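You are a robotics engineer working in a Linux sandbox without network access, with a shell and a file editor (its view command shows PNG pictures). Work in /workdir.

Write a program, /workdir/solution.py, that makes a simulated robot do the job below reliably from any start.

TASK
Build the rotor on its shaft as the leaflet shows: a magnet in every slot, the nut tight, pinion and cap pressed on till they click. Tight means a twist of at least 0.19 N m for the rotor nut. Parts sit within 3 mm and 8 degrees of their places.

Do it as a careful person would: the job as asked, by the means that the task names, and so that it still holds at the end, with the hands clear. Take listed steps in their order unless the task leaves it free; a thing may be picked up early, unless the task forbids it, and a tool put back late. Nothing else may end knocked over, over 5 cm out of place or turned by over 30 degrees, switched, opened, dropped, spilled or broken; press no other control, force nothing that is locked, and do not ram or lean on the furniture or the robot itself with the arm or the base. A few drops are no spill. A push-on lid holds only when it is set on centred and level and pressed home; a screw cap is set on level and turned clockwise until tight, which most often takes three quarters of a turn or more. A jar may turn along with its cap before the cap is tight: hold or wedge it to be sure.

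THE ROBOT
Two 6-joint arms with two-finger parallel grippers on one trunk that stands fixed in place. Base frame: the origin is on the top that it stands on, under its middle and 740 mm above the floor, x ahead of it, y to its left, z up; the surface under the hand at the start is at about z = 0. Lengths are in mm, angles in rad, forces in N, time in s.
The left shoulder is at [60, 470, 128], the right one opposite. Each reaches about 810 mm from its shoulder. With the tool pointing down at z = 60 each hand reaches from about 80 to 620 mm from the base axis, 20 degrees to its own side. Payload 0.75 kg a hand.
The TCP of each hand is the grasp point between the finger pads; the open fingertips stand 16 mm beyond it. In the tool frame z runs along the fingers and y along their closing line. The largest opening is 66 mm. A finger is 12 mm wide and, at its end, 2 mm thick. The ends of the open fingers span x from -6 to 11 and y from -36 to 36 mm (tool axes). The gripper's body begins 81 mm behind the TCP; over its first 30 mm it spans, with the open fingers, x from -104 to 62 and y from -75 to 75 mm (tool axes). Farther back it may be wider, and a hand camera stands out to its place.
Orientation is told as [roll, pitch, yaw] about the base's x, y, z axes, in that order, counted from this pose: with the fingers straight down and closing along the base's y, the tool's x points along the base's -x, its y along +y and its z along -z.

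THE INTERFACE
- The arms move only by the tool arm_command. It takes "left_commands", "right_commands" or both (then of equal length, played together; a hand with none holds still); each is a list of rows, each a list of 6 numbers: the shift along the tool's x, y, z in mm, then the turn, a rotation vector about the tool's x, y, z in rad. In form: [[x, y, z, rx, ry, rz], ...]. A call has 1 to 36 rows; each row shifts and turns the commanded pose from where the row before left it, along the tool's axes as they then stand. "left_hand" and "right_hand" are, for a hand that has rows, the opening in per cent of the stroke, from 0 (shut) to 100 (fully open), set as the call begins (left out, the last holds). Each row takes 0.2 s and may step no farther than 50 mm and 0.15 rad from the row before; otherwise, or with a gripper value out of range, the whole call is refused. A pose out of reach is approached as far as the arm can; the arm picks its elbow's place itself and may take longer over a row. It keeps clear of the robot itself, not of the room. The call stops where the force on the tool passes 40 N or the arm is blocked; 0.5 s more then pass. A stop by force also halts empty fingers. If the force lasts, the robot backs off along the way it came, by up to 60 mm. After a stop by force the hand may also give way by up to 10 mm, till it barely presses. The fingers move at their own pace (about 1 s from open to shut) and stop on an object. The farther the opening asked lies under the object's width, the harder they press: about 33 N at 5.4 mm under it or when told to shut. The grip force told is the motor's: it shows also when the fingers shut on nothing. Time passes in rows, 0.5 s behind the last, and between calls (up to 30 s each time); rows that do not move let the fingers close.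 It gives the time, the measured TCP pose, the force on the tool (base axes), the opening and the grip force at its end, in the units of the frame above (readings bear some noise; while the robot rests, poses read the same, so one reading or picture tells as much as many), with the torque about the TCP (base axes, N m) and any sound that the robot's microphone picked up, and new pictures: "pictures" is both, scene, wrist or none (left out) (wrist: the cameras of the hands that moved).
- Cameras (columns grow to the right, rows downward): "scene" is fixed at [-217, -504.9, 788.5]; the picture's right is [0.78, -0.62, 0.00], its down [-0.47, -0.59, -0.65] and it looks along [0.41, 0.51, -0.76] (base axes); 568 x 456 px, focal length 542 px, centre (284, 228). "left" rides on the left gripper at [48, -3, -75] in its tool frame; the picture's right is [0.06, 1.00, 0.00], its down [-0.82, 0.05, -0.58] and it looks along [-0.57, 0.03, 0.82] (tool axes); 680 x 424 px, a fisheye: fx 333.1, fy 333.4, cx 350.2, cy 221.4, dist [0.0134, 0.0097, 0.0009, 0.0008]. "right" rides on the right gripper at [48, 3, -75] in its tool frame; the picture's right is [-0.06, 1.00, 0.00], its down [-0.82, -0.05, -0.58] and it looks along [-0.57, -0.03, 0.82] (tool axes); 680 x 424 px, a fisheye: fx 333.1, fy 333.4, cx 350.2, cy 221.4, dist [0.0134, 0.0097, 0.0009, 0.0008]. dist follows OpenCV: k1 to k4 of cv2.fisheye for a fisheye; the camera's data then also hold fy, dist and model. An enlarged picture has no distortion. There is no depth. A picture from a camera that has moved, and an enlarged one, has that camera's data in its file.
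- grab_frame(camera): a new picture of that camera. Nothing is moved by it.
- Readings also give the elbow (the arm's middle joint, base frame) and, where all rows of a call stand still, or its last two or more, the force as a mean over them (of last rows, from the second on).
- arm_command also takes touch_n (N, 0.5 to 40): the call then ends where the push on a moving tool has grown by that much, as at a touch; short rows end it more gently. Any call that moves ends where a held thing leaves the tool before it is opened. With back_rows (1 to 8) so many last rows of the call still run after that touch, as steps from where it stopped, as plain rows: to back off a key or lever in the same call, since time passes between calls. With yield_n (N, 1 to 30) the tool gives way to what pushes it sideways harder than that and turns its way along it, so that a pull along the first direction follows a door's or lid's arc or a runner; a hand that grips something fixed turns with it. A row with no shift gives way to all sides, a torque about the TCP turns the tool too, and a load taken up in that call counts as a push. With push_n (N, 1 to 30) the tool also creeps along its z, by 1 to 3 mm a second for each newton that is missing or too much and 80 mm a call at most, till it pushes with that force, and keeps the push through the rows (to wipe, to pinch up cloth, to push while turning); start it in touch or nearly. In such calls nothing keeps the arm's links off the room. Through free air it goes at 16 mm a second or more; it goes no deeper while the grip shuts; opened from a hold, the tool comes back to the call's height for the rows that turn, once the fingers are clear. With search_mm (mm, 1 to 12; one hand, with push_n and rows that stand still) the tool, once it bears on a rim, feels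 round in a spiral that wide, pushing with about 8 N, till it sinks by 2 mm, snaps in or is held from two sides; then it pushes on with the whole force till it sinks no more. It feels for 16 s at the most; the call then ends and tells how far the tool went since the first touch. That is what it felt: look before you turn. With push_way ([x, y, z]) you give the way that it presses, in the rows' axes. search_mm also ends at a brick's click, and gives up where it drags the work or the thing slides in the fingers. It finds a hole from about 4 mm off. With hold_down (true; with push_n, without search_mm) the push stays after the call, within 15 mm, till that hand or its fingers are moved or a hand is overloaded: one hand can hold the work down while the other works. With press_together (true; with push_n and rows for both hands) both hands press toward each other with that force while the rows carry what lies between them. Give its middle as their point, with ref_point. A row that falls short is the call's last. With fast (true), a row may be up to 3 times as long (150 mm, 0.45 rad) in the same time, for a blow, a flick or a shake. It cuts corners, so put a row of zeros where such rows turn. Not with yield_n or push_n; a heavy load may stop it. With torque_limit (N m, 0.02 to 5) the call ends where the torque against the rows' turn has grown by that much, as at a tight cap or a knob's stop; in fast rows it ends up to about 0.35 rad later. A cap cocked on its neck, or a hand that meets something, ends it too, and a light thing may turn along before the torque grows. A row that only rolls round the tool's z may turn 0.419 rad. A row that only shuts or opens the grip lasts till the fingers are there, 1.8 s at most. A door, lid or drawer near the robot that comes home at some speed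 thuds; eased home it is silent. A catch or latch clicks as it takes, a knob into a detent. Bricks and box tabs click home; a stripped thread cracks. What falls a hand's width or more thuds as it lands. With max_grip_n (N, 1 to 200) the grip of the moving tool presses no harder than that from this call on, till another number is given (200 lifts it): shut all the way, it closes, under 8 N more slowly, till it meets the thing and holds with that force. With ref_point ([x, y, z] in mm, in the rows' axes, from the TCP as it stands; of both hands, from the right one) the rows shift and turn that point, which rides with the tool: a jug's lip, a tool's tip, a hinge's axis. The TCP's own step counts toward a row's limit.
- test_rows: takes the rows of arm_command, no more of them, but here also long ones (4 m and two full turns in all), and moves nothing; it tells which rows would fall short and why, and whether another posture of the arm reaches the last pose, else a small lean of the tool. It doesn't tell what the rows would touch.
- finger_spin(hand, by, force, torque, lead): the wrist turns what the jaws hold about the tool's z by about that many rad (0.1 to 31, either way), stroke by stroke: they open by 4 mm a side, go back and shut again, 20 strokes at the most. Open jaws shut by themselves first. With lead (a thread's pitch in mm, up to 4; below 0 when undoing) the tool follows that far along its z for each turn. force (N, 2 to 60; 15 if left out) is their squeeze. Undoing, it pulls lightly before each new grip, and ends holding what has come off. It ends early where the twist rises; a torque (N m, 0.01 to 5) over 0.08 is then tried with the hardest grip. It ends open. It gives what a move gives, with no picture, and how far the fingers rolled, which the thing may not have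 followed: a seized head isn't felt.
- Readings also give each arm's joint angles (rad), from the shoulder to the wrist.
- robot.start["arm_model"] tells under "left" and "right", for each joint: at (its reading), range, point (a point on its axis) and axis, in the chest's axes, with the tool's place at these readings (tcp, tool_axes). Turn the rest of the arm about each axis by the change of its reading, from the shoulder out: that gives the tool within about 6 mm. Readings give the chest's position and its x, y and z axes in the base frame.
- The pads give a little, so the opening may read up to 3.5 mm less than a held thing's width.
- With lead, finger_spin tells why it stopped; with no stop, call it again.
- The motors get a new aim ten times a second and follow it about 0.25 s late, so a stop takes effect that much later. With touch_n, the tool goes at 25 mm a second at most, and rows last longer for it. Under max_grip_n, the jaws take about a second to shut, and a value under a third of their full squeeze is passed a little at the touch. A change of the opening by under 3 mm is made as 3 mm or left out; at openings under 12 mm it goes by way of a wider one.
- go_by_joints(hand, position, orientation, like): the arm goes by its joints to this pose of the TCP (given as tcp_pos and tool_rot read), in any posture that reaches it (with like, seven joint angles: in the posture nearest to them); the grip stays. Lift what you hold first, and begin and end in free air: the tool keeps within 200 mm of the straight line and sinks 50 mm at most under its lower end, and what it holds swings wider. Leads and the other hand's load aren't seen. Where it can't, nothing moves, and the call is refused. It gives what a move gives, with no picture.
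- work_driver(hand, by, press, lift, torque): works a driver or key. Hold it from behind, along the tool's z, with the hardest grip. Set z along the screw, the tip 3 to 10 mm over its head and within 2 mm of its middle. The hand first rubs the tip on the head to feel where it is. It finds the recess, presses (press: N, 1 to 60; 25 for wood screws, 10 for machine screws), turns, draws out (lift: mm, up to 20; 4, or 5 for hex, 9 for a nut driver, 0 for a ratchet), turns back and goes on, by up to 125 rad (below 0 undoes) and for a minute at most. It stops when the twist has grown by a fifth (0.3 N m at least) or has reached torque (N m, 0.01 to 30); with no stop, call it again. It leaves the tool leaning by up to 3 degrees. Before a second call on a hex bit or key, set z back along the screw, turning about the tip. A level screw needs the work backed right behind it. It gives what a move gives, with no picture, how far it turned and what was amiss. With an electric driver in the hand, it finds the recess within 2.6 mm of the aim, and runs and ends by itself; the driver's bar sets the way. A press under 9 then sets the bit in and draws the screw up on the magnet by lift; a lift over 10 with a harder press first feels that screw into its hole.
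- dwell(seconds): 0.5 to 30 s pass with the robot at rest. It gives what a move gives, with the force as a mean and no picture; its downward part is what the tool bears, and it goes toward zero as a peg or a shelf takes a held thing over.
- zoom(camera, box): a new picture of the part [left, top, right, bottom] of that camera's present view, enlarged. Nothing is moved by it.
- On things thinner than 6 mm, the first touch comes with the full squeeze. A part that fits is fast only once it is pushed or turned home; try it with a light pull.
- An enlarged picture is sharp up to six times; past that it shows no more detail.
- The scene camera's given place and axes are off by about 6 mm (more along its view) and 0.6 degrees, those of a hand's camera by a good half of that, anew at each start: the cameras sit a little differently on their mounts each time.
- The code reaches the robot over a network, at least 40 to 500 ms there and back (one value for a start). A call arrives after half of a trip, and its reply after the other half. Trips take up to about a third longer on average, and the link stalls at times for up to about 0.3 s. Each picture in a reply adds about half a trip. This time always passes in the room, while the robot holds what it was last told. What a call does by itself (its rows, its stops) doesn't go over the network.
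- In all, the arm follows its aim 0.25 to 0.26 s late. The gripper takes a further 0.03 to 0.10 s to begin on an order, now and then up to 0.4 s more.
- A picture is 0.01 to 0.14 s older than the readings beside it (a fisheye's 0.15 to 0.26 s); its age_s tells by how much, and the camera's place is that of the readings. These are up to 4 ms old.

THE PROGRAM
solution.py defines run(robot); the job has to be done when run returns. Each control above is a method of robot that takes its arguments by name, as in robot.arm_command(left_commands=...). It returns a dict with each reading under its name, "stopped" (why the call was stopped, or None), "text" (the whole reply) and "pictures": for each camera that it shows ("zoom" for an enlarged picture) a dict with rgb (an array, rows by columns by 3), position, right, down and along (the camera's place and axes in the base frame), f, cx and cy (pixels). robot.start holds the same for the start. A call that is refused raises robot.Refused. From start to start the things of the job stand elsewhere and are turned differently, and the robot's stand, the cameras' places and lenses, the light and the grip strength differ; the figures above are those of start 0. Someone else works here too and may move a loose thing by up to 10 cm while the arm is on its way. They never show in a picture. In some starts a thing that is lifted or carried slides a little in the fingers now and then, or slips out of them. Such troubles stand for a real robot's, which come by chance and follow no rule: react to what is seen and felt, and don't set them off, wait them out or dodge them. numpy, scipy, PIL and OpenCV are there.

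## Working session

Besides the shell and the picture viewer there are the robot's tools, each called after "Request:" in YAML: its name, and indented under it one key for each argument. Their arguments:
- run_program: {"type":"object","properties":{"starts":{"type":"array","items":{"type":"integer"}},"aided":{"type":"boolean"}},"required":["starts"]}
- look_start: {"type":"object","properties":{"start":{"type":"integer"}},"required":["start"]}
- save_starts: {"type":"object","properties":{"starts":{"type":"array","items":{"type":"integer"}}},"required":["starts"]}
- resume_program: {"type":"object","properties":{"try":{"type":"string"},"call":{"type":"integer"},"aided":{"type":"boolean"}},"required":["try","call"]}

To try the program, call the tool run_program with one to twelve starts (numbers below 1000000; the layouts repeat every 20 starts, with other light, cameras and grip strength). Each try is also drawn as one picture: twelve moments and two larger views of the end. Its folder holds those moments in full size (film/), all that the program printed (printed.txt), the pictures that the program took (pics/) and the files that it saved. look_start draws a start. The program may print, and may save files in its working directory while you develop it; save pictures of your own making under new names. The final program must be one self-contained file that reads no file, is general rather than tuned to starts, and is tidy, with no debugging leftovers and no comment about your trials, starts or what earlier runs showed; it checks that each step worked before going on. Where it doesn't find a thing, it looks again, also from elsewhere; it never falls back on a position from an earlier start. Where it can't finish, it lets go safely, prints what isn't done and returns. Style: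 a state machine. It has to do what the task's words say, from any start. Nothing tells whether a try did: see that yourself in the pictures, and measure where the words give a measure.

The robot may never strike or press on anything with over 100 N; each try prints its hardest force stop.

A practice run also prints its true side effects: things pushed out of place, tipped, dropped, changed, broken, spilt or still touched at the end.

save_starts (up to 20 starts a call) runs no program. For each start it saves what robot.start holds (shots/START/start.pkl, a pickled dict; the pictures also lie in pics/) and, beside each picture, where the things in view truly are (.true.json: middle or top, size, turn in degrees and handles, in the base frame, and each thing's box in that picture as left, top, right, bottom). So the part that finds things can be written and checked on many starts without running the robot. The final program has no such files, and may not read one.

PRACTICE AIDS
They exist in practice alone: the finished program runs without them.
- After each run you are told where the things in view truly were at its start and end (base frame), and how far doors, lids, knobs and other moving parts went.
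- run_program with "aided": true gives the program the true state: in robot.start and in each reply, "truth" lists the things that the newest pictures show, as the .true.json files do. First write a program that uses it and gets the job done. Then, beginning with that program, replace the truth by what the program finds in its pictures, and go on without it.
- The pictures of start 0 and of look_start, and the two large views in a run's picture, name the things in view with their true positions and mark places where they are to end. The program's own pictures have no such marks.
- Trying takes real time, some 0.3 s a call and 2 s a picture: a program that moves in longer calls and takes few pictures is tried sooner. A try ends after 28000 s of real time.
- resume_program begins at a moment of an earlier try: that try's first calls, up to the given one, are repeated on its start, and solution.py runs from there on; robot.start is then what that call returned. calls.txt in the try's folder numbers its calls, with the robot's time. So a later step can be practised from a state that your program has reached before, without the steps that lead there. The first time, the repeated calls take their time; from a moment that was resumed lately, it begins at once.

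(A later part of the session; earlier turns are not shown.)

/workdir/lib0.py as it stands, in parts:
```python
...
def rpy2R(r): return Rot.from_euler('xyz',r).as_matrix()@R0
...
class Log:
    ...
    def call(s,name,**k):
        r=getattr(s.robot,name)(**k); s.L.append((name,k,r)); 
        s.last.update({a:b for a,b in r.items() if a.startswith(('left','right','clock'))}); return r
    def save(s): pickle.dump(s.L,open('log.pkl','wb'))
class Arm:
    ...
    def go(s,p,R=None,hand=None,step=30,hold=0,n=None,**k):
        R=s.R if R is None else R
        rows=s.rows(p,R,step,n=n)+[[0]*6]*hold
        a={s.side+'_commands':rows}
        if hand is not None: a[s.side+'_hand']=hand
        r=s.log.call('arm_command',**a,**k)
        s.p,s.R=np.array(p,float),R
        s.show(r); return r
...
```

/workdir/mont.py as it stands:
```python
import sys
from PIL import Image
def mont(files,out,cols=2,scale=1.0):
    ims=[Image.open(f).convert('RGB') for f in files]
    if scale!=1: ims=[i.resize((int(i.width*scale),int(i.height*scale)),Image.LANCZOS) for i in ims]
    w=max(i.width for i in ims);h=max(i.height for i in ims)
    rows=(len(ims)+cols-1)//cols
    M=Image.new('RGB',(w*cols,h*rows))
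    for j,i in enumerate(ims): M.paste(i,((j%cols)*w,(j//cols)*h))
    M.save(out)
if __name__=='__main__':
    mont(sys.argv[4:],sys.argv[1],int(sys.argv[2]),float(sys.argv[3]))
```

View /tmp/a.png

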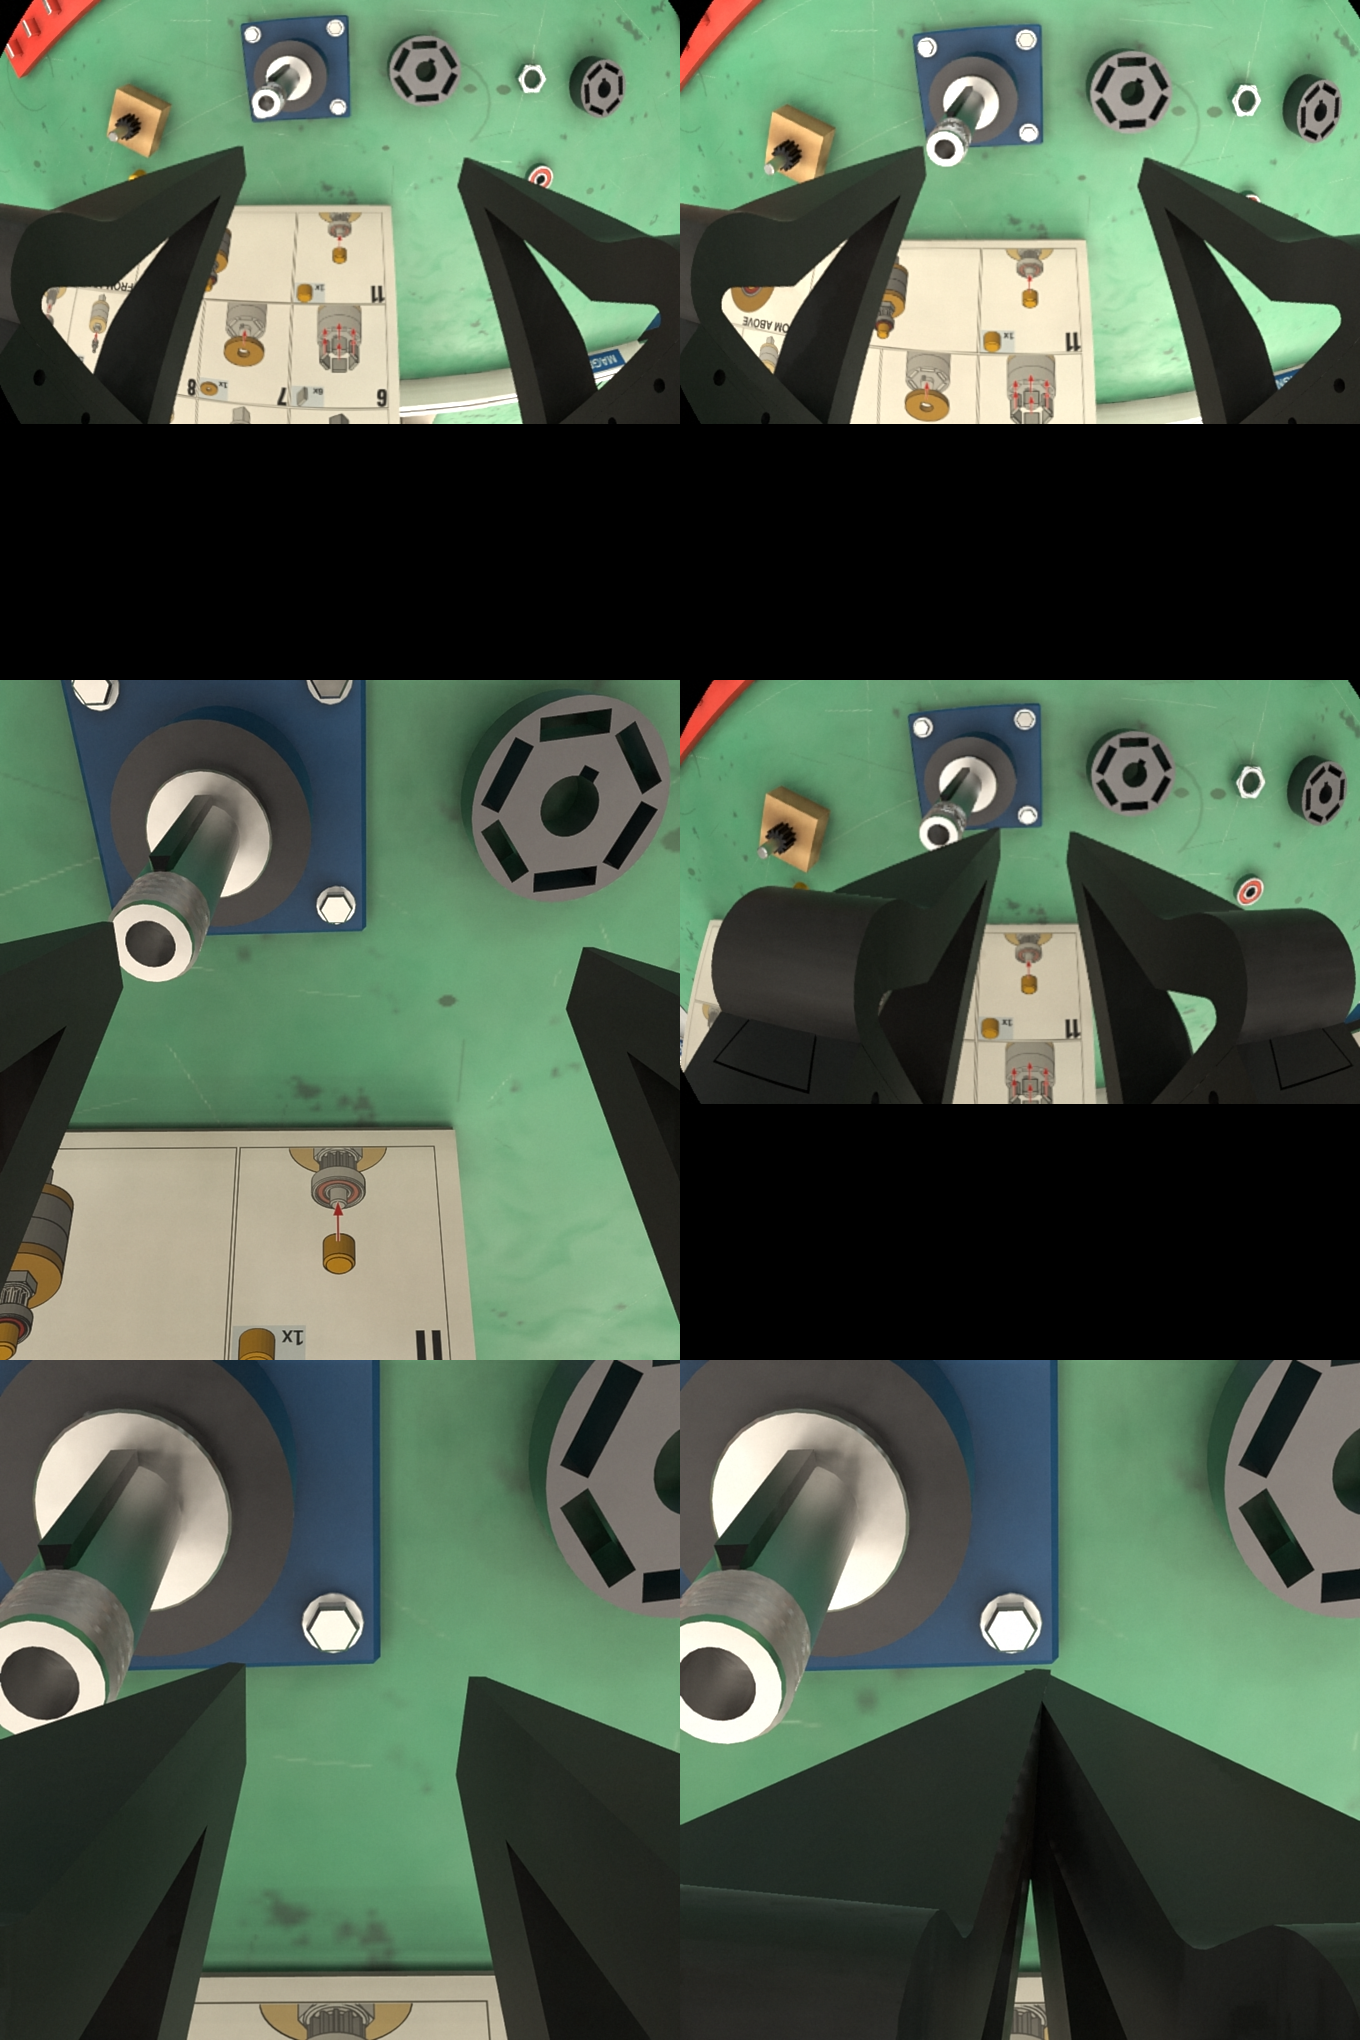

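```bash
cd /workdir; cat > kin0.py <<'E'
import numpy as np
from scipy.spatial.transform import Rotation as Rot
from lib0 import rpy2R
class Kin:
    def __init__(s,start,side):
        m=start['arm_model'][side]; idx=[0,1,3,4,5,6]
        s.q0=np.array(m['at'])[idx]; s.pt=np.array(m['point'])[idx]+np.array([0,0,128.]); s.ax=np.array(m['axis'])[idx]
        s.ax/=np.linalg.norm(s.ax,axis=1)[:,None]
        s.p0=np.array(m['tcp'])+np.array([0,0,128.]); s.R0=Rot.from_matrix(np.array(m['tool_axes']).T).as_matrix()
    def fk(s,q,jac=False):
        R=np.eye(3);t=np.zeros(3);A=[];P=[]
        for i in range(6):
            A.append(R@s.ax[i]);P.append(R@s.pt[i]+t)
            Ri=Rot.from_rotvec(s.ax[i]*(q[i]-s.q0[i])).as_matrix()
            t=R@(s.pt[i]-Ri@s.pt[i])+t; R=R@Ri
        p=R@s.p0+t; Rt=R@s.R0
        if not jac: return p,Rt
        A=np.array(A);P=np.array(P)
        return p,Rt,np.vstack([np.cross(A,p-P).T,A.T])
    def ik(s,p,R,q):
        q=np.array(q,float)
        for _ in range(30):
            pp,RR,J=s.fk(q,True)
            e=np.r_[p-pp,Rot.from_matrix(R@RR.T).as_rotvec()]
            dq=np.linalg.solve(J,e); q+=dq*min(1,0.5/np.abs(dq).max()) if np.abs(dq).max()>0 else 0
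            if np.abs(dq).max()<1e-7: break
        return q
E
python3 - <<'E'
from kin0 import *; from lib0 import *
L=pickle.load(open('runs/003_start14/log.pkl','rb'))
K=Kin(L[0][2],'left')
print(L[0][2]['arm_model']['left']['point'],L[0][2]['arm_model']['left']['tcp'])
p=np.array(L[0][2]['left_tcp_pos']);R=rpy2R(L[0][2]['left_tool_rot'])
for i,(n,k,r) in enumerate(L[1:],1):
    if 'left_tcp_pos' not in r: continue
    for row in k.get('left_commands',[]):
        p=p+R@row[:3]; R=R@Rot.from_rotvec(row[3:]).as_matrix()
    qr=np.array(r['left_joint angles'])[[0,1,3,4,5,6]]
    qm=K.ik(np.array(r['left_tcp_pos']),rpy2R(r['left_tool_rot']),qr); qc=K.ik(p,R,qr)
    if i==3: q3=qc
    pp,RR,J=K.fk(qm,True)
    J[:3]/=1000
    tau=J.T@np.r_[r['left_wrist_force'],r['left_ft_torque']]
    if i>=3: print(i,'c',((qc-q3)*1e3).round(1),'m-c',((qm-qc)*1e3).round(1),'tau',tau.round(2), np.abs(qm-qr).max().round(4))
E
```

```text
[[60.0, 470.0, -48.0], [60.0, 470.0, 0.0], [60.0, 470.0, 0.0], [99.4, 470.0, 303.3], [298.7, 470.3, 319.7], [398.4, 470.4, 327.9], [397.4, 470.6, 223.2]] [396.5, 470.7, 128.2]
3 c [0. 0. 0. 0. 0. 0.] m-c [  1.2  -2.6  11.6 -15.1  -1.1  -3.6] tau [0.2  1.58 4.29 0.17 2.7  0.01] 0.0016
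4 c [ 0. -0.  0. -0. -0.  0.] m-c [  2.9   0.7   6.  -16.7  -0.4  -2. ] tau [-0.07  1.29  3.88  0.02  2.52 -0.06] 0.001
5 c [-2.   1.2 -1.9 -0.   0.7 -2. ] m-c [  5.   -0.1   6.9 -16.7  -0.5   0. ] tau [ 0.22  1.32  3.72  0.17  2.36 -0.05] 0.0012
6 c [-4.   2.5 -3.9 -0.   1.4 -4. ] m-c [  7.   -0.2   8.7 -16.7  -2.2   2.1] tau [-0.06  1.39  4.01  0.09  2.6  -0.01] 0.0014
7 c [-6.1  3.7 -5.9 -0.   2.1 -6.1] m-c [  8.3  -0.1   7.9 -15.1   0.1   4.5] tau [-0.01  1.15  4.05  0.09  2.72  0.03] 0.0022
8 c [-8.1  5.  -7.9 -0.   2.9 -8.1] m-c [  9.7   0.2   9.1 -15.1  -1.5   5.9] tau [ 0.69  1.74  4.52  0.36  2.89 -0.01] 0.0017
9 c [-6.1  3.7 -5.9 -0.   2.1 -6.1] m-c [  8.3   1.5   6.7 -17.   -1.    4.4] tau [0.52 1.52 4.11 0.34 2.58 0.01] 0.0011
10 c [-4.   2.5 -3.9 -0.   1.4 -4. ] m-c [  5.9   1.8   6.  -16.4  -2.4   3. ] tau [ 0.11  0.5   2.63  0.11  1.88 -0.01] 0.0029
11 c [-2.   1.2 -1.9 -0.   0.7 -2. ] m-c [  4.    3.4   3.4 -16.4  -1.4   1.1] tau [-0.22 -0.25  0.95 -0.02  0.89  0.  ] 0.0024
12 c [ 0. -0.  0. -0. -0.  0.] m-c [  3.3   6.3  -0.9 -17.    1.8  -0.6] tau [-0.35  0.02  1.97 -0.12  1.61 -0.03] 0.0005
13 c [ 2.  -1.2  1.9  0.  -0.7  2. ] m-c [  4.    7.7  -3.  -16.9   2.6   0. ] tau [-0.55 -0.49 -0.11 -0.19  0.17 -0.02] 0.0012
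14 c [ 4.1 -2.4  3.8  0.  -1.4  4.1] m-c [  1.9   9.6  -3.  -15.6   3.2  -3. ] tau [ 0.05 -1.28 -2.17  0.01 -0.99 -0.08] 0.0018
15 c [ 3.4 -6.4 10.   0.  -3.6  3.4] m-c [  4.2  12.6  -2.7 -16.8   3.8   0.4] tau [-0.41 -1.99 -3.01 -0.23 -1.36 -0.03] 0.0011
16 c [  2.8 -10.3  16.1   0.   -5.8   2.8] m-c [  4.5  16.9  -4.3 -16.7   4.3   0.7] tau [-0.04 -1.14 -2.5  -0.01 -1.35  0.01] 0.0006
17 c [  2.2 -14.2  22.2   0.   -8.    2.2] m-c [  5.3  20.6  -9.1 -16.7   5.4   1.6] tau [-0.17 -1.48 -2.75 -0.08 -1.39 -0.03] 0.0013
18 c [  1.5 -18.   28.2  -0.  -10.2   1.5] m-c [  6.1  23.7  -7.8 -16.    5.4   1.5] tau [ 0.07 -0.72 -2.83  0.06 -1.87 -0.02] 0.0022
19 c [  2.2 -14.2  22.2   0.   -8.    2.2] m-c [  5.5  20.2  -1.7 -16.2   3.8   1.9] tau [ 0.23  0.48 -0.11  0.17 -0.34 -0.01] 0.0013
20 c [  2.8 -10.3  16.1   0.   -5.8   2.8] m-c [  4.9  16.3   3.7 -16.    1.3   0.3] tau [-0.22  1.55  3.11 -0.02  1.69 -0.01] 0.0008
21 c [ 3.4 -6.4 10.   0.  -3.6  3.4] m-c [  5.1  12.3   9.2 -17.9  -0.9   0.4] tau [-0.17  1.68  2.99 -0.02  1.53 -0.03] 0.0011
22 c [ 4.1 -2.4  3.8  0.  -1.4  4.1] m-c [  3.    9.3   5.9 -15.2   0.1  -0.7] tau [ 0.04  1.56  3.55  0.09  2.09 -0.02] 0.002
23 c [ 4.7  1.5 -2.4  0.   0.9  4.7] m-c [  2.6   4.3   6.6 -15.6  -1.1  -2.2] tau [-0.24  1.46  3.99 -0.07  2.5  -0.03] 0.0021
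24 c [ 5.3  5.5 -8.6  0.   3.1  5.3] m-c [  3.3   0.6   9.8 -16.9  -3.   -0.6] tau [-0.66  1.21  3.72 -0.16  2.44 -0.01] 0.0015
25 c [  5.3   5.8 -12.4   0.    6.7   5.3] m-c [  4.1   0.8  12.5 -16.9  -5.9   0.1] tau [-0.58  1.43  3.88 -0.19  2.48  0.01] 0.0015
26 c [  5.3   6.  -16.2   0.   10.2   5.3] m-c [  4.8   1.9   6.1 -16.9  -0.6   0.8] tau [-0.36  1.17  4.15 -0.11  2.81 -0.04] 0.0009
27 c [  5.3   6.4 -20.1   0.   13.7   5.3] m-c [  5.    1.5   9.7 -16.9  -3.8   1. ] tau [-0.16  1.39  4.2  -0.    2.76 -0.02] 0.0008
28 c [  5.3   6.7 -23.9   0.   17.2   5.3] m-c [  5.4   0.7  12.3 -17.5  -3.7   1.2] tau [-0.15  1.63  4.22 -0.02  2.62 -0.05] 0.0022
29 c [  5.3   7.  -27.8   0.   20.8   5.3] m-c [  5.2   1.    9.6 -16.9  -3.2  -0. ] tau [-0.21  1.46  4.05 -0.04  2.6  -0.05] 0.0026
30 c [  5.3   6.7 -23.9   0.   17.2   5.3] m-c [  5.2   2.7   3.6 -16.9   1.1  -0. ] tau [ 0.14  0.81  3.38  0.12  2.5  -0.04] 0.002
31 c [  5.3   6.4 -20.1   0.   13.7   5.3] m-c [  5.2   3.4  -0.9 -16.9   4.9   0. ] tau [-0.4  -1.2  -0.18 -0.12  0.73 -0.01] 0.0016
32 c [  5.3   6.  -16.2   0.   10.2   5.3] m-c [  5.2   6.3  -8.6 -16.6   8.7  -0. ] tau [-0.5  -1.53 -1.33 -0.22 -0.12 -0.03] 0.0032
33 c [  5.3   5.8 -12.4   0.    6.7   5.3] m-c [  5.9   5.5  -7.9 -18.    6.4   0.7] tau [-0.   -1.56 -1.58  0.03 -0.33  0.  ] 0.0012
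34 c [ 5.3  5.5 -8.6  0.   3.1  5.3] m-c [  5.3   5.4  -2.4 -16.3   2.5   0.3] tau [ 0.31 -1.84 -1.94  0.13 -0.48 -0.04] 0.002
35 c [ 5.3  5.2 -4.9  0.  -0.3  5.3] m-c [  5.6   7.3  -4.1 -17.2   5.2   1.6] tau [-0.35 -1.69 -2.04 -0.12 -0.66  0.  ] 0.0032
36 c [ 5.3  5.  -1.1  0.  -3.8  5.3] m-c [  5.6   7.5  -6.7 -17.2   7.6   1.7] tau [ 0.07 -0.87 -0.25  0.04  0.46 -0.  ] 0.0022
37 c [ 5.3  4.7  2.6  0.  -7.3  5.3] m-c [  5.1   8.4  -4.1 -17.2   4.1   1.3] tau [ 0.13 -1.94 -2.34  0.04 -0.81 -0.04] 0.0022
38 c [   0.     3.9  160.8    0.  -164.6   -0.1] m-c [  8.2   8.3  -3.6 -17.1   9.9   6. ] tau [ 0.51 -0.97 -2.06  0.21 -0.99  0.02] 0.0009
40 c [   0.     3.9  160.8    0.  -164.6   -0.1] m-c [  6.6   7.7   1.7 -17.1   5.2   4.5] tau [ 0.61 -0.54 -1.57  0.22 -0.85  0.02] 0.0013
42 c [   0.     3.9  160.8    0.  -164.6   -0.1] m-c [  6.2   6.9   4.3 -17.2   3.4   4.2] tau [ 0.4  -0.44 -1.27  0.13 -0.67  0.04] 0.0019
```

```bash
cd /workdir; cat >> lib0.py <<'E'
def fish(p,X):
    d=np.array(X)-p['position']; x,y,z=d@p['right'],d@p['down'],d@p['along']
    r=np.hypot(x,y); th=np.arctan2(r,z); k=p['dist']; td=th*(1+k[0]*th**2+k[1]*th**4+k[2]*th**6+k[3]*th**8)
    return np.array([p['cx']+p['f']*td*x/r,p['cy']+p['fy']*td*y/r]), np.linalg.norm(d)
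def zoom_at(L,side,p,X,rad):
    uv,d=fish(p,X); h=max(57,p['f']*rad/d)
    uv=np.clip(uv,h,[680-h,424-h])
    return L.call('zoom',camera=side,box=[int(uv[0]-h),int(uv[1]-h),int(uv[0]+h),int(uv[1]+h)])
E
cat > solution.py <<'E'
import sys,os; sys.path.insert(0,'/workdir')
from lib0 import *
def run(robot):
    so=sys.stdout; sys.stdout=open('out.txt','w')
    L=Log(robot); A=Arm(L,'left'); B=Arm(L,'right')
    def look(A,X,tcp,rpy,rad):
        A.go(tcp,rpy2R(rpy),hold=2)
        r=A.go(tcp,rpy2R(rpy),pictures='wrist')
        zoom_at(L,A.side,r['pictures'][A.side],X,rad)
    A.go([250,300,200],rpy2R([0,0,0]))
    look(A,[303,228,5],[303,228,60],[0,0,-0.8],28)
    look(A,[204,196,5],[204,196,55],[0,0,0],28)
    look(A,[198,263,20],[190,263,70],[0,0,0],42)
    look(A,[77,239,8],[77,239,60],[0,0,0],42)
    A.go([150,200,190],rpy2R([0,0,0]))
    look(A,[203,-2,60],[203,-2,165],[0,0,0],62)
    look(A,[203,-2,60],[203,-2,165],[0,0,-1.0],62)
    look(A,[203,-2,60],[203,-2,165],[0,0,-2.0],62)
    look(A,[203,-2,60],[203,-2,165],[0,0,-3.0],62)
    look(A,[203,-2,60],[203,-2,165],[0,0,1.0],62)
    look(A,[203,-2,70],[180,40,160],[-0.4,0,-1.0],62)
    look(A,[203,-2,100],[180,-2,150],[0,-0.35,0],35)
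    A.go([200,100,220],rpy2R([0,0,0]))
    A.go([250,350,220],rpy2R([0,0,0]))
    B.go([250,-300,200],rpy2R([0,0,0]))
    look(B,[288,-181,10],[288,-195,70],[0,0,1.2],28)
    look(B,[220,-161,35],[220,-161,105],[0,0,0],42)
    look(B,[220,-161,35],[200,-190,100],[0.35,0,1.3],42)
    look(B,[86,-196,20],[86,-196,75],[0,0,np.radians(109)],35)
    look(B,[86,-196,20],[86,-196,130],[0,0,np.radians(109)],110)
    B.go([200,-150,190])
    look(B,[203,-2,60],[203,-2,165],[0,0,1.9],62)
    look(B,[203,-2,60],[203,-2,165],[0,0,1.0],62)
    look(B,[203,-2,60],[203,-2,165],[0,0,0],62)
    look(B,[203,-2,60],[203,-2,165],[0,0,-1.0],62)
    L.save(); sys.stdout.close(); sys.stdout=so
E
```

```text
(no output)
```

Request:
run_program:
  starts: [14]
  aided: true

```text
start 14: the program ran to its end; ended at 79 s after 66 calls; force stops 0; side effects: none; picture: runs/004_start14/film.png
truly, at the start (base frame, mm): brass end ring middle [104.0, 97.0, 4.0], turned -141.0 degrees; brass end ring middle [77.0, 239.0, 4.0], turned 156.0 degrees; slotted rotor core middle [201.0, 90.0, 10.0], turned 156.0 degrees; slotted rotor core middle [198.0, 263.0, 10.0], turned -161.0 degrees; rotor magnet middle [0.0, -150.0, 16.0], turned -71.0 degrees; rotor magnet middle [12.0, -184.0, 16.0], turned -71.0 degrees; rotor magnet middle [24.0, -218.0, 16.0], turned -71.0 degrees; rotor magnet middle [36.0, -252.0, 16.0], turned -71.0 degrees; rotor magnet middle [48.0, -286.0, 16.0], turned -71.0 degrees; rotor magnet middle [60.0, -320.0, 16.0], turned -71.0 degrees; rotor magnet middle [62.0, -128.0, 16.0], turned -71.0 degrees; rotor magnet middle [74.0, -162.0, 16.0], turned -71.0 degrees; rotor magnet middle [86.0, -196.0, 16.0], turned -71.0 degrees; rotor magnet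 middle [98.0, -230.0, 16.0], turned -71.0 degrees; rotor magnet middle [110.0, -264.0, 16.0], turned -71.0 degrees; rotor magnet middle [122.0, -298.0, 16.0], turned -71.0 degrees
truly, at the end (base frame, mm): brass end ring middle [104.0, 97.0, 4.0], turned -141.0 degrees; brass end ring middle [77.0, 239.0, 4.0], turned 156.0 degrees; slotted rotor core middle [201.0, 90.0, 10.0], turned 156.0 degrees; slotted rotor core middle [198.0, 263.0, 10.0], turned -161.0 degrees; rotor magnet middle [0.0, -150.0, 16.0], turned -71.0 degrees; rotor magnet middle [12.0, -184.0, 16.0], turned -71.0 degrees; rotor magnet middle [24.0, -218.0, 16.0], turned -71.0 degrees; rotor magnet middle [36.0, -252.0, 16.0], turned -71.0 degrees; rotor magnet middle [48.0, -286.0, 16.0], turned -71.0 degrees; rotor magnet middle [60.0, -320.0, 16.0], turned -71.0 degrees; rotor magnet middle [62.0, -128.0, 16.0], turned -71.0 degrees; rotor magnet middle [74.0, -162.0, 16.0], turned -71.0 degrees; rotor magnet middle [86.0, -196.0, 16.0], turned -71.0 degrees; rotor magnet middle [98.0, -230.0, 16.0], turned -71.0 degrees; rotor magnet middle [110.0, -264.0, 16.0], turned -71.0 degrees; rotor magnet middle [122.0, -298.0, 16.0], turned -71.0 degrees
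```

```bash
cd /workdir; D=$(ls -d runs/* | tail -1); grep -v 'None' $D/out.txt | awk 'NR%2==0' | cut -c1-170; python3 - <<'E'
import pickle,glob
D=sorted(glob.glob('runs/*'))[-1]
L=pickle.load(open(D+'/log.pkl','rb'))
S={}
for n,k,r in L:
    for t in r.get('truth',[]):
        if 'magnet' not in t['name']: S[(t['name'],tuple(t['centre']))]=t
for t in S.values(): print(t)
print([i for i,(n,k,r) in enumerate(L) if n=='zoom'])
E
python3 mont.py /tmp/a.png 3 0.8 $(ls $D/pics/*zoom.png | head -6)
```

```text
#2 t=4.7 cmd [303. 228.  60.] meas-cmd [0.4 4.2 0. ] rot [ 0.56 -0.25  0.4 ] F [-5.8, 7.0, 0.2] w 66.0 
#5 t=8.3 cmd [204. 196.  55.] meas-cmd [ 2.2  2.6 -6.4] rot [ 1.72 -0.17  0.12] F [6.5, -9.4, -2.7] w 66.0 
#8 t=11.1 cmd [190. 263.  70.] meas-cmd [ 2.9 -0.3 -3.8] rot [ 1.09 -0.4  -0.11] F [4.7, -8.6, -2.9] w 66.0 
#11 t=14.2 cmd [ 77. 239.  60.] meas-cmd [ 4.3  0.8 -1. ] rot [ 1.03 -0.8  -0.11] F [2.3, -4.8, 0.9] w 66.0 
#14 t=17.2 cmd [150. 200. 190.] meas-cmd [ 0.6  2.5 -1.5] rot [ 0.51 -0.8  -0.11] F [-2.7, 7.1, -4.8] w 66.0 
#16 t=20.7 cmd [203.  -2. 165.] meas-cmd [ 1.3  3.2 -3.4] rot [ 0.8  -0.8  -0.11] F [-3.6, 14.3, -4.3] w 66.0 
#19 t=24.8 cmd [203.  -2. 165.] meas-cmd [ 1.6  1.2 -3.7] rot [ 0.93 -0.7   0.28] F [-0.3, 0.1, 2.1] w 66.0 
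#22 t=29.0 cmd [203.  -2. 165.] meas-cmd [ 1.4  0.7 -4. ] rot [ 0.87 -0.71  0.28] F [0.4, -0.8, 1.7] w 66.0 
#25 t=33.0 cmd [203.  -2. 165.] meas-cmd [ 1.2  0.5 -4.4] rot [ 0.8  -0.7   0.29] F [-0.4, -2.8, 2.8] w 66.0 
#28 t=37.4 cmd [203.  -2. 165.] meas-cmd [-0.4  0.5 -4.3] rot [ 0.55 -1.42 56.6 ] F [-1.3, 5.1, -1.4] w 66.0 
#31 t=39.5 cmd [180.  40. 160.] meas-cmd [ 22.2 -41.8   0.6] rot [ 28.76  14.5  168.3 ] F [-0.4, 2.2, 0.9] w 66.0 
#34 t=43.7 cmd [180.  -2. 150.] meas-cmd [ 24.5  38.3 -11.1] rot [ 28.65  12.89 164.89] F [5.4, -7.8, 1.6] w 66.0 
#37 t=46.6 cmd [250. 350. 220.] meas-cmd [ -55.8 -395.    12.7] rot [ 29.68  13.72 165.27] F [-3.0, 6.7, 0.0] w 66.0 
#39 t=51.9 cmd [ 288. -195.   70.] meas-cmd [-0.2 -4.8 -0.3] rot [-0.72 -0.27 -0.46] F [-6.4, -8.1, -0.3] w 66.0 
#42 t=56.2 cmd [ 220. -161.  105.] meas-cmd [  0.8  -5.1 -12.9] rot [-2.12  0.4   0.01] F [1.9, -0.1, -7.6] w 66.0 
#45 t=60.9 cmd [ 200. -190.  100.] meas-cmd [ 0.3 -1.3  0. ] rot [-0.44 -0.53  0.23] F [-4.8, -5.0, -1.1] w 66.0 
#48 t=64.4 cmd [  86. -196.   75.] meas-cmd [ 2.6 -1.2 -6.2] rot [-1.63 -0.56 -0.08] F [2.1, 10.0, -1.1] w 66.0 
#51 t=67.0 cmd [  86. -196.  130.] meas-cmd [  1.7  -2.6 -11.1] rot [-2.04 -0.58 -0.08] F [1.2, -0.2, -7.9] w 66.0 
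#54 t=69.8 cmd [ 200. -150.  190.] meas-cmd [-7.5 -1.8 -5.6] rot [-1.17 -0.13  2.61] F [-12.6, -12.1, -9.5] w 66.0 
#56 t=71.6 cmd [203.  -2. 165.] meas-cmd [  -8.2 -146.2   21. ] rot [-0.92 -0.15  2.52] F [-11.0, -12.1, -7.1] w 66.0 
#59 t=74.2 cmd [203.  -2. 165.] meas-cmd [ -15.9 -142.7   19.5] rot [-0.94  0.78 36.78] F [-16.8, -10.2, -8.5] w 66.0 
#62 t=76.2 cmd [203.  -2. 165.] meas-cmd [ -15.9 -142.5   19.7] rot [-0.5   1.26 93.78] F [-17.2, -9.2, -7.8] w 66.0 
#65 t=78.3 cmd [203.  -2. 165.] meas-cmd [ -15.8 -142.3   19.9] rot [  0.2    1.63 151.02] F [-16.2, -8.1, -6.8] w 66.0 
{'name': 'brass end ring', 'centre': [104.0, 97.0, 4.0], 'size': [56.0, 56.0, 8.0], 'yaw': -141.0, 'tilt': 0, 'foot_top_z': [0.0, 8.0]}
{'name': 'brass end ring', 'centre': [77.0, 239.0, 4.0], 'size': [56.0, 56.0, 8.0], 'yaw': 156.0, 'tilt': 0, 'foot_top_z': [0.0, 8.0]}
{'name': 'slotted rotor core', 'centre': [201.0, 90.0, 10.0], 'size': [56.0, 56.0, 20.0], 'yaw': 156.0, 'tilt': 0, 'foot_top_z': [0.0, 20.0]}
{'name': 'slotted rotor core', 'centre': [198.0, 263.0, 10.0], 'size': [56.0, 56.0, 20.0], 'yaw': -161.0, 'tilt': 0, 'foot_top_z': [0.0, 20.0]}
[4, 7, 10, 13, 17, 20, 23, 26, 29, 32, 35, 41, 44, 47, 50, 53, 57, 60, 63, 66]
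```

```bash
cd /workdir; python3 - <<'E'
import pickle,glob
D=sorted(glob.glob('runs/*'))[-1]
L=pickle.load(open(D+'/log.pkl','rb'))
for i in [27,28,54,55]:
    r=L[i][2]; print(i,r['stopped'],[l for l in r['text'].split('\n') if not l.startswith(('left_','right_','chest','clock'))], [k for k in r if not k.startswith(('left_','right_'))])
E
```

```text
27 None ['left hand out of reach, approached as far as the arm can: row 13 (row 13: joint 6 at its end (1 is at the shoulder); short by 1.0 mm and 0.105 rad)', "left joints allow a turn about the tool's z of: [0.0, -6.109]"] ['stopped', 'text', 'clock', 'left hand out of reach, approached as far as the arm can', "left joints allow a turn about the tool's z of", 'chest position', 'chest axes', 'truth', 'pictures']
28 None ["left joints allow a turn about the tool's z of: [0.0, -6.109]"] ['stopped', 'text', 'clock', "left joints allow a turn about the tool's z of", 'chest position', 'chest axes', 'truth', 'pictures']
54 None ["right joints allow a turn about the tool's z of: [3.665, -2.269]"] ['stopped', 'text', 'clock', "right joints allow a turn about the tool's z of", 'chest position', 'chest axes', 'truth', 'pictures']
55 None ['right hand out of reach, approached as far as the arm can: row 1 (row 1: the arm would meet the other arm; short by 21.0 mm and 0.0 rad)', "right joints allow a turn about the tool's z of: [3.665, -2.269]"] ['stopped', 'text', 'clock', 'right hand out of reach, approached as far as the arm can', "right joints allow a turn about the tool's z of", 'chest position', 'chest axes', 'truth', 'pictures']
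```

View /tmp/a.png

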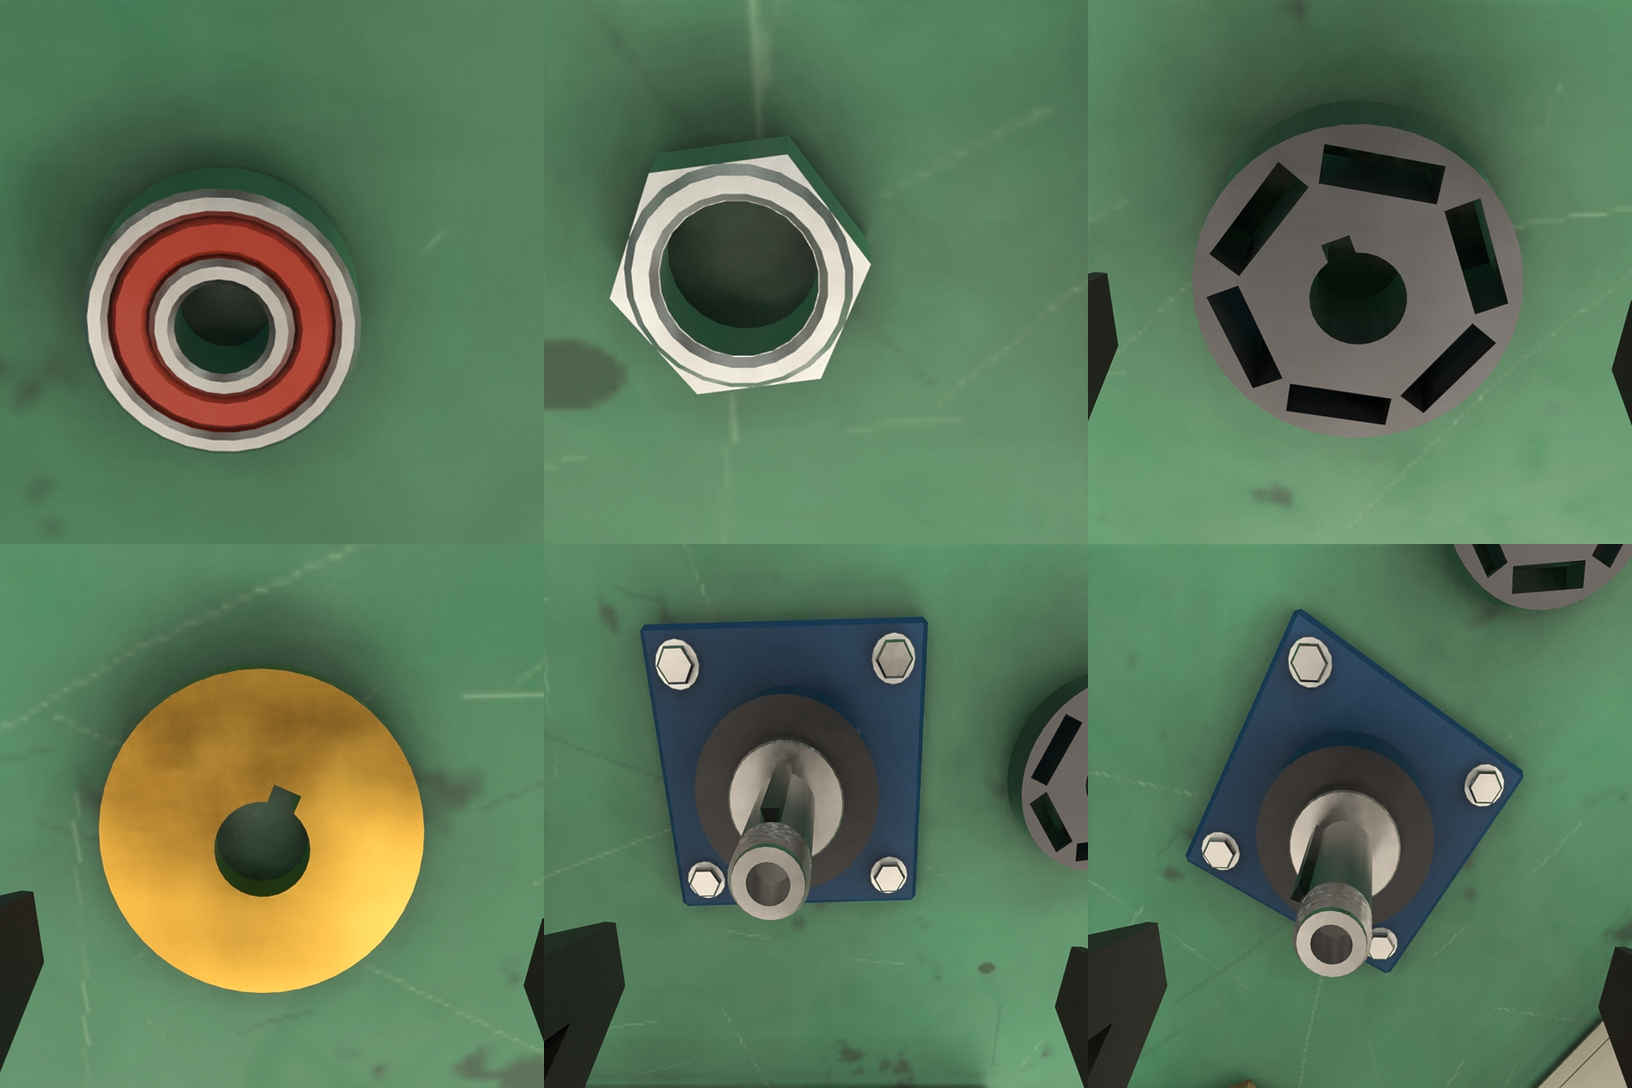

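```bash
cd /workdir; D=$(ls -d runs/* | tail -1); F=($(ls $D/pics/*zoom.png)); python3 mont.py /tmp/a.png 3 0.7 ${F[11]} ${F[12]} ${F[13]} ${F[14]} ${F[15]} ${F[7]}
```

```text
(no output)
```

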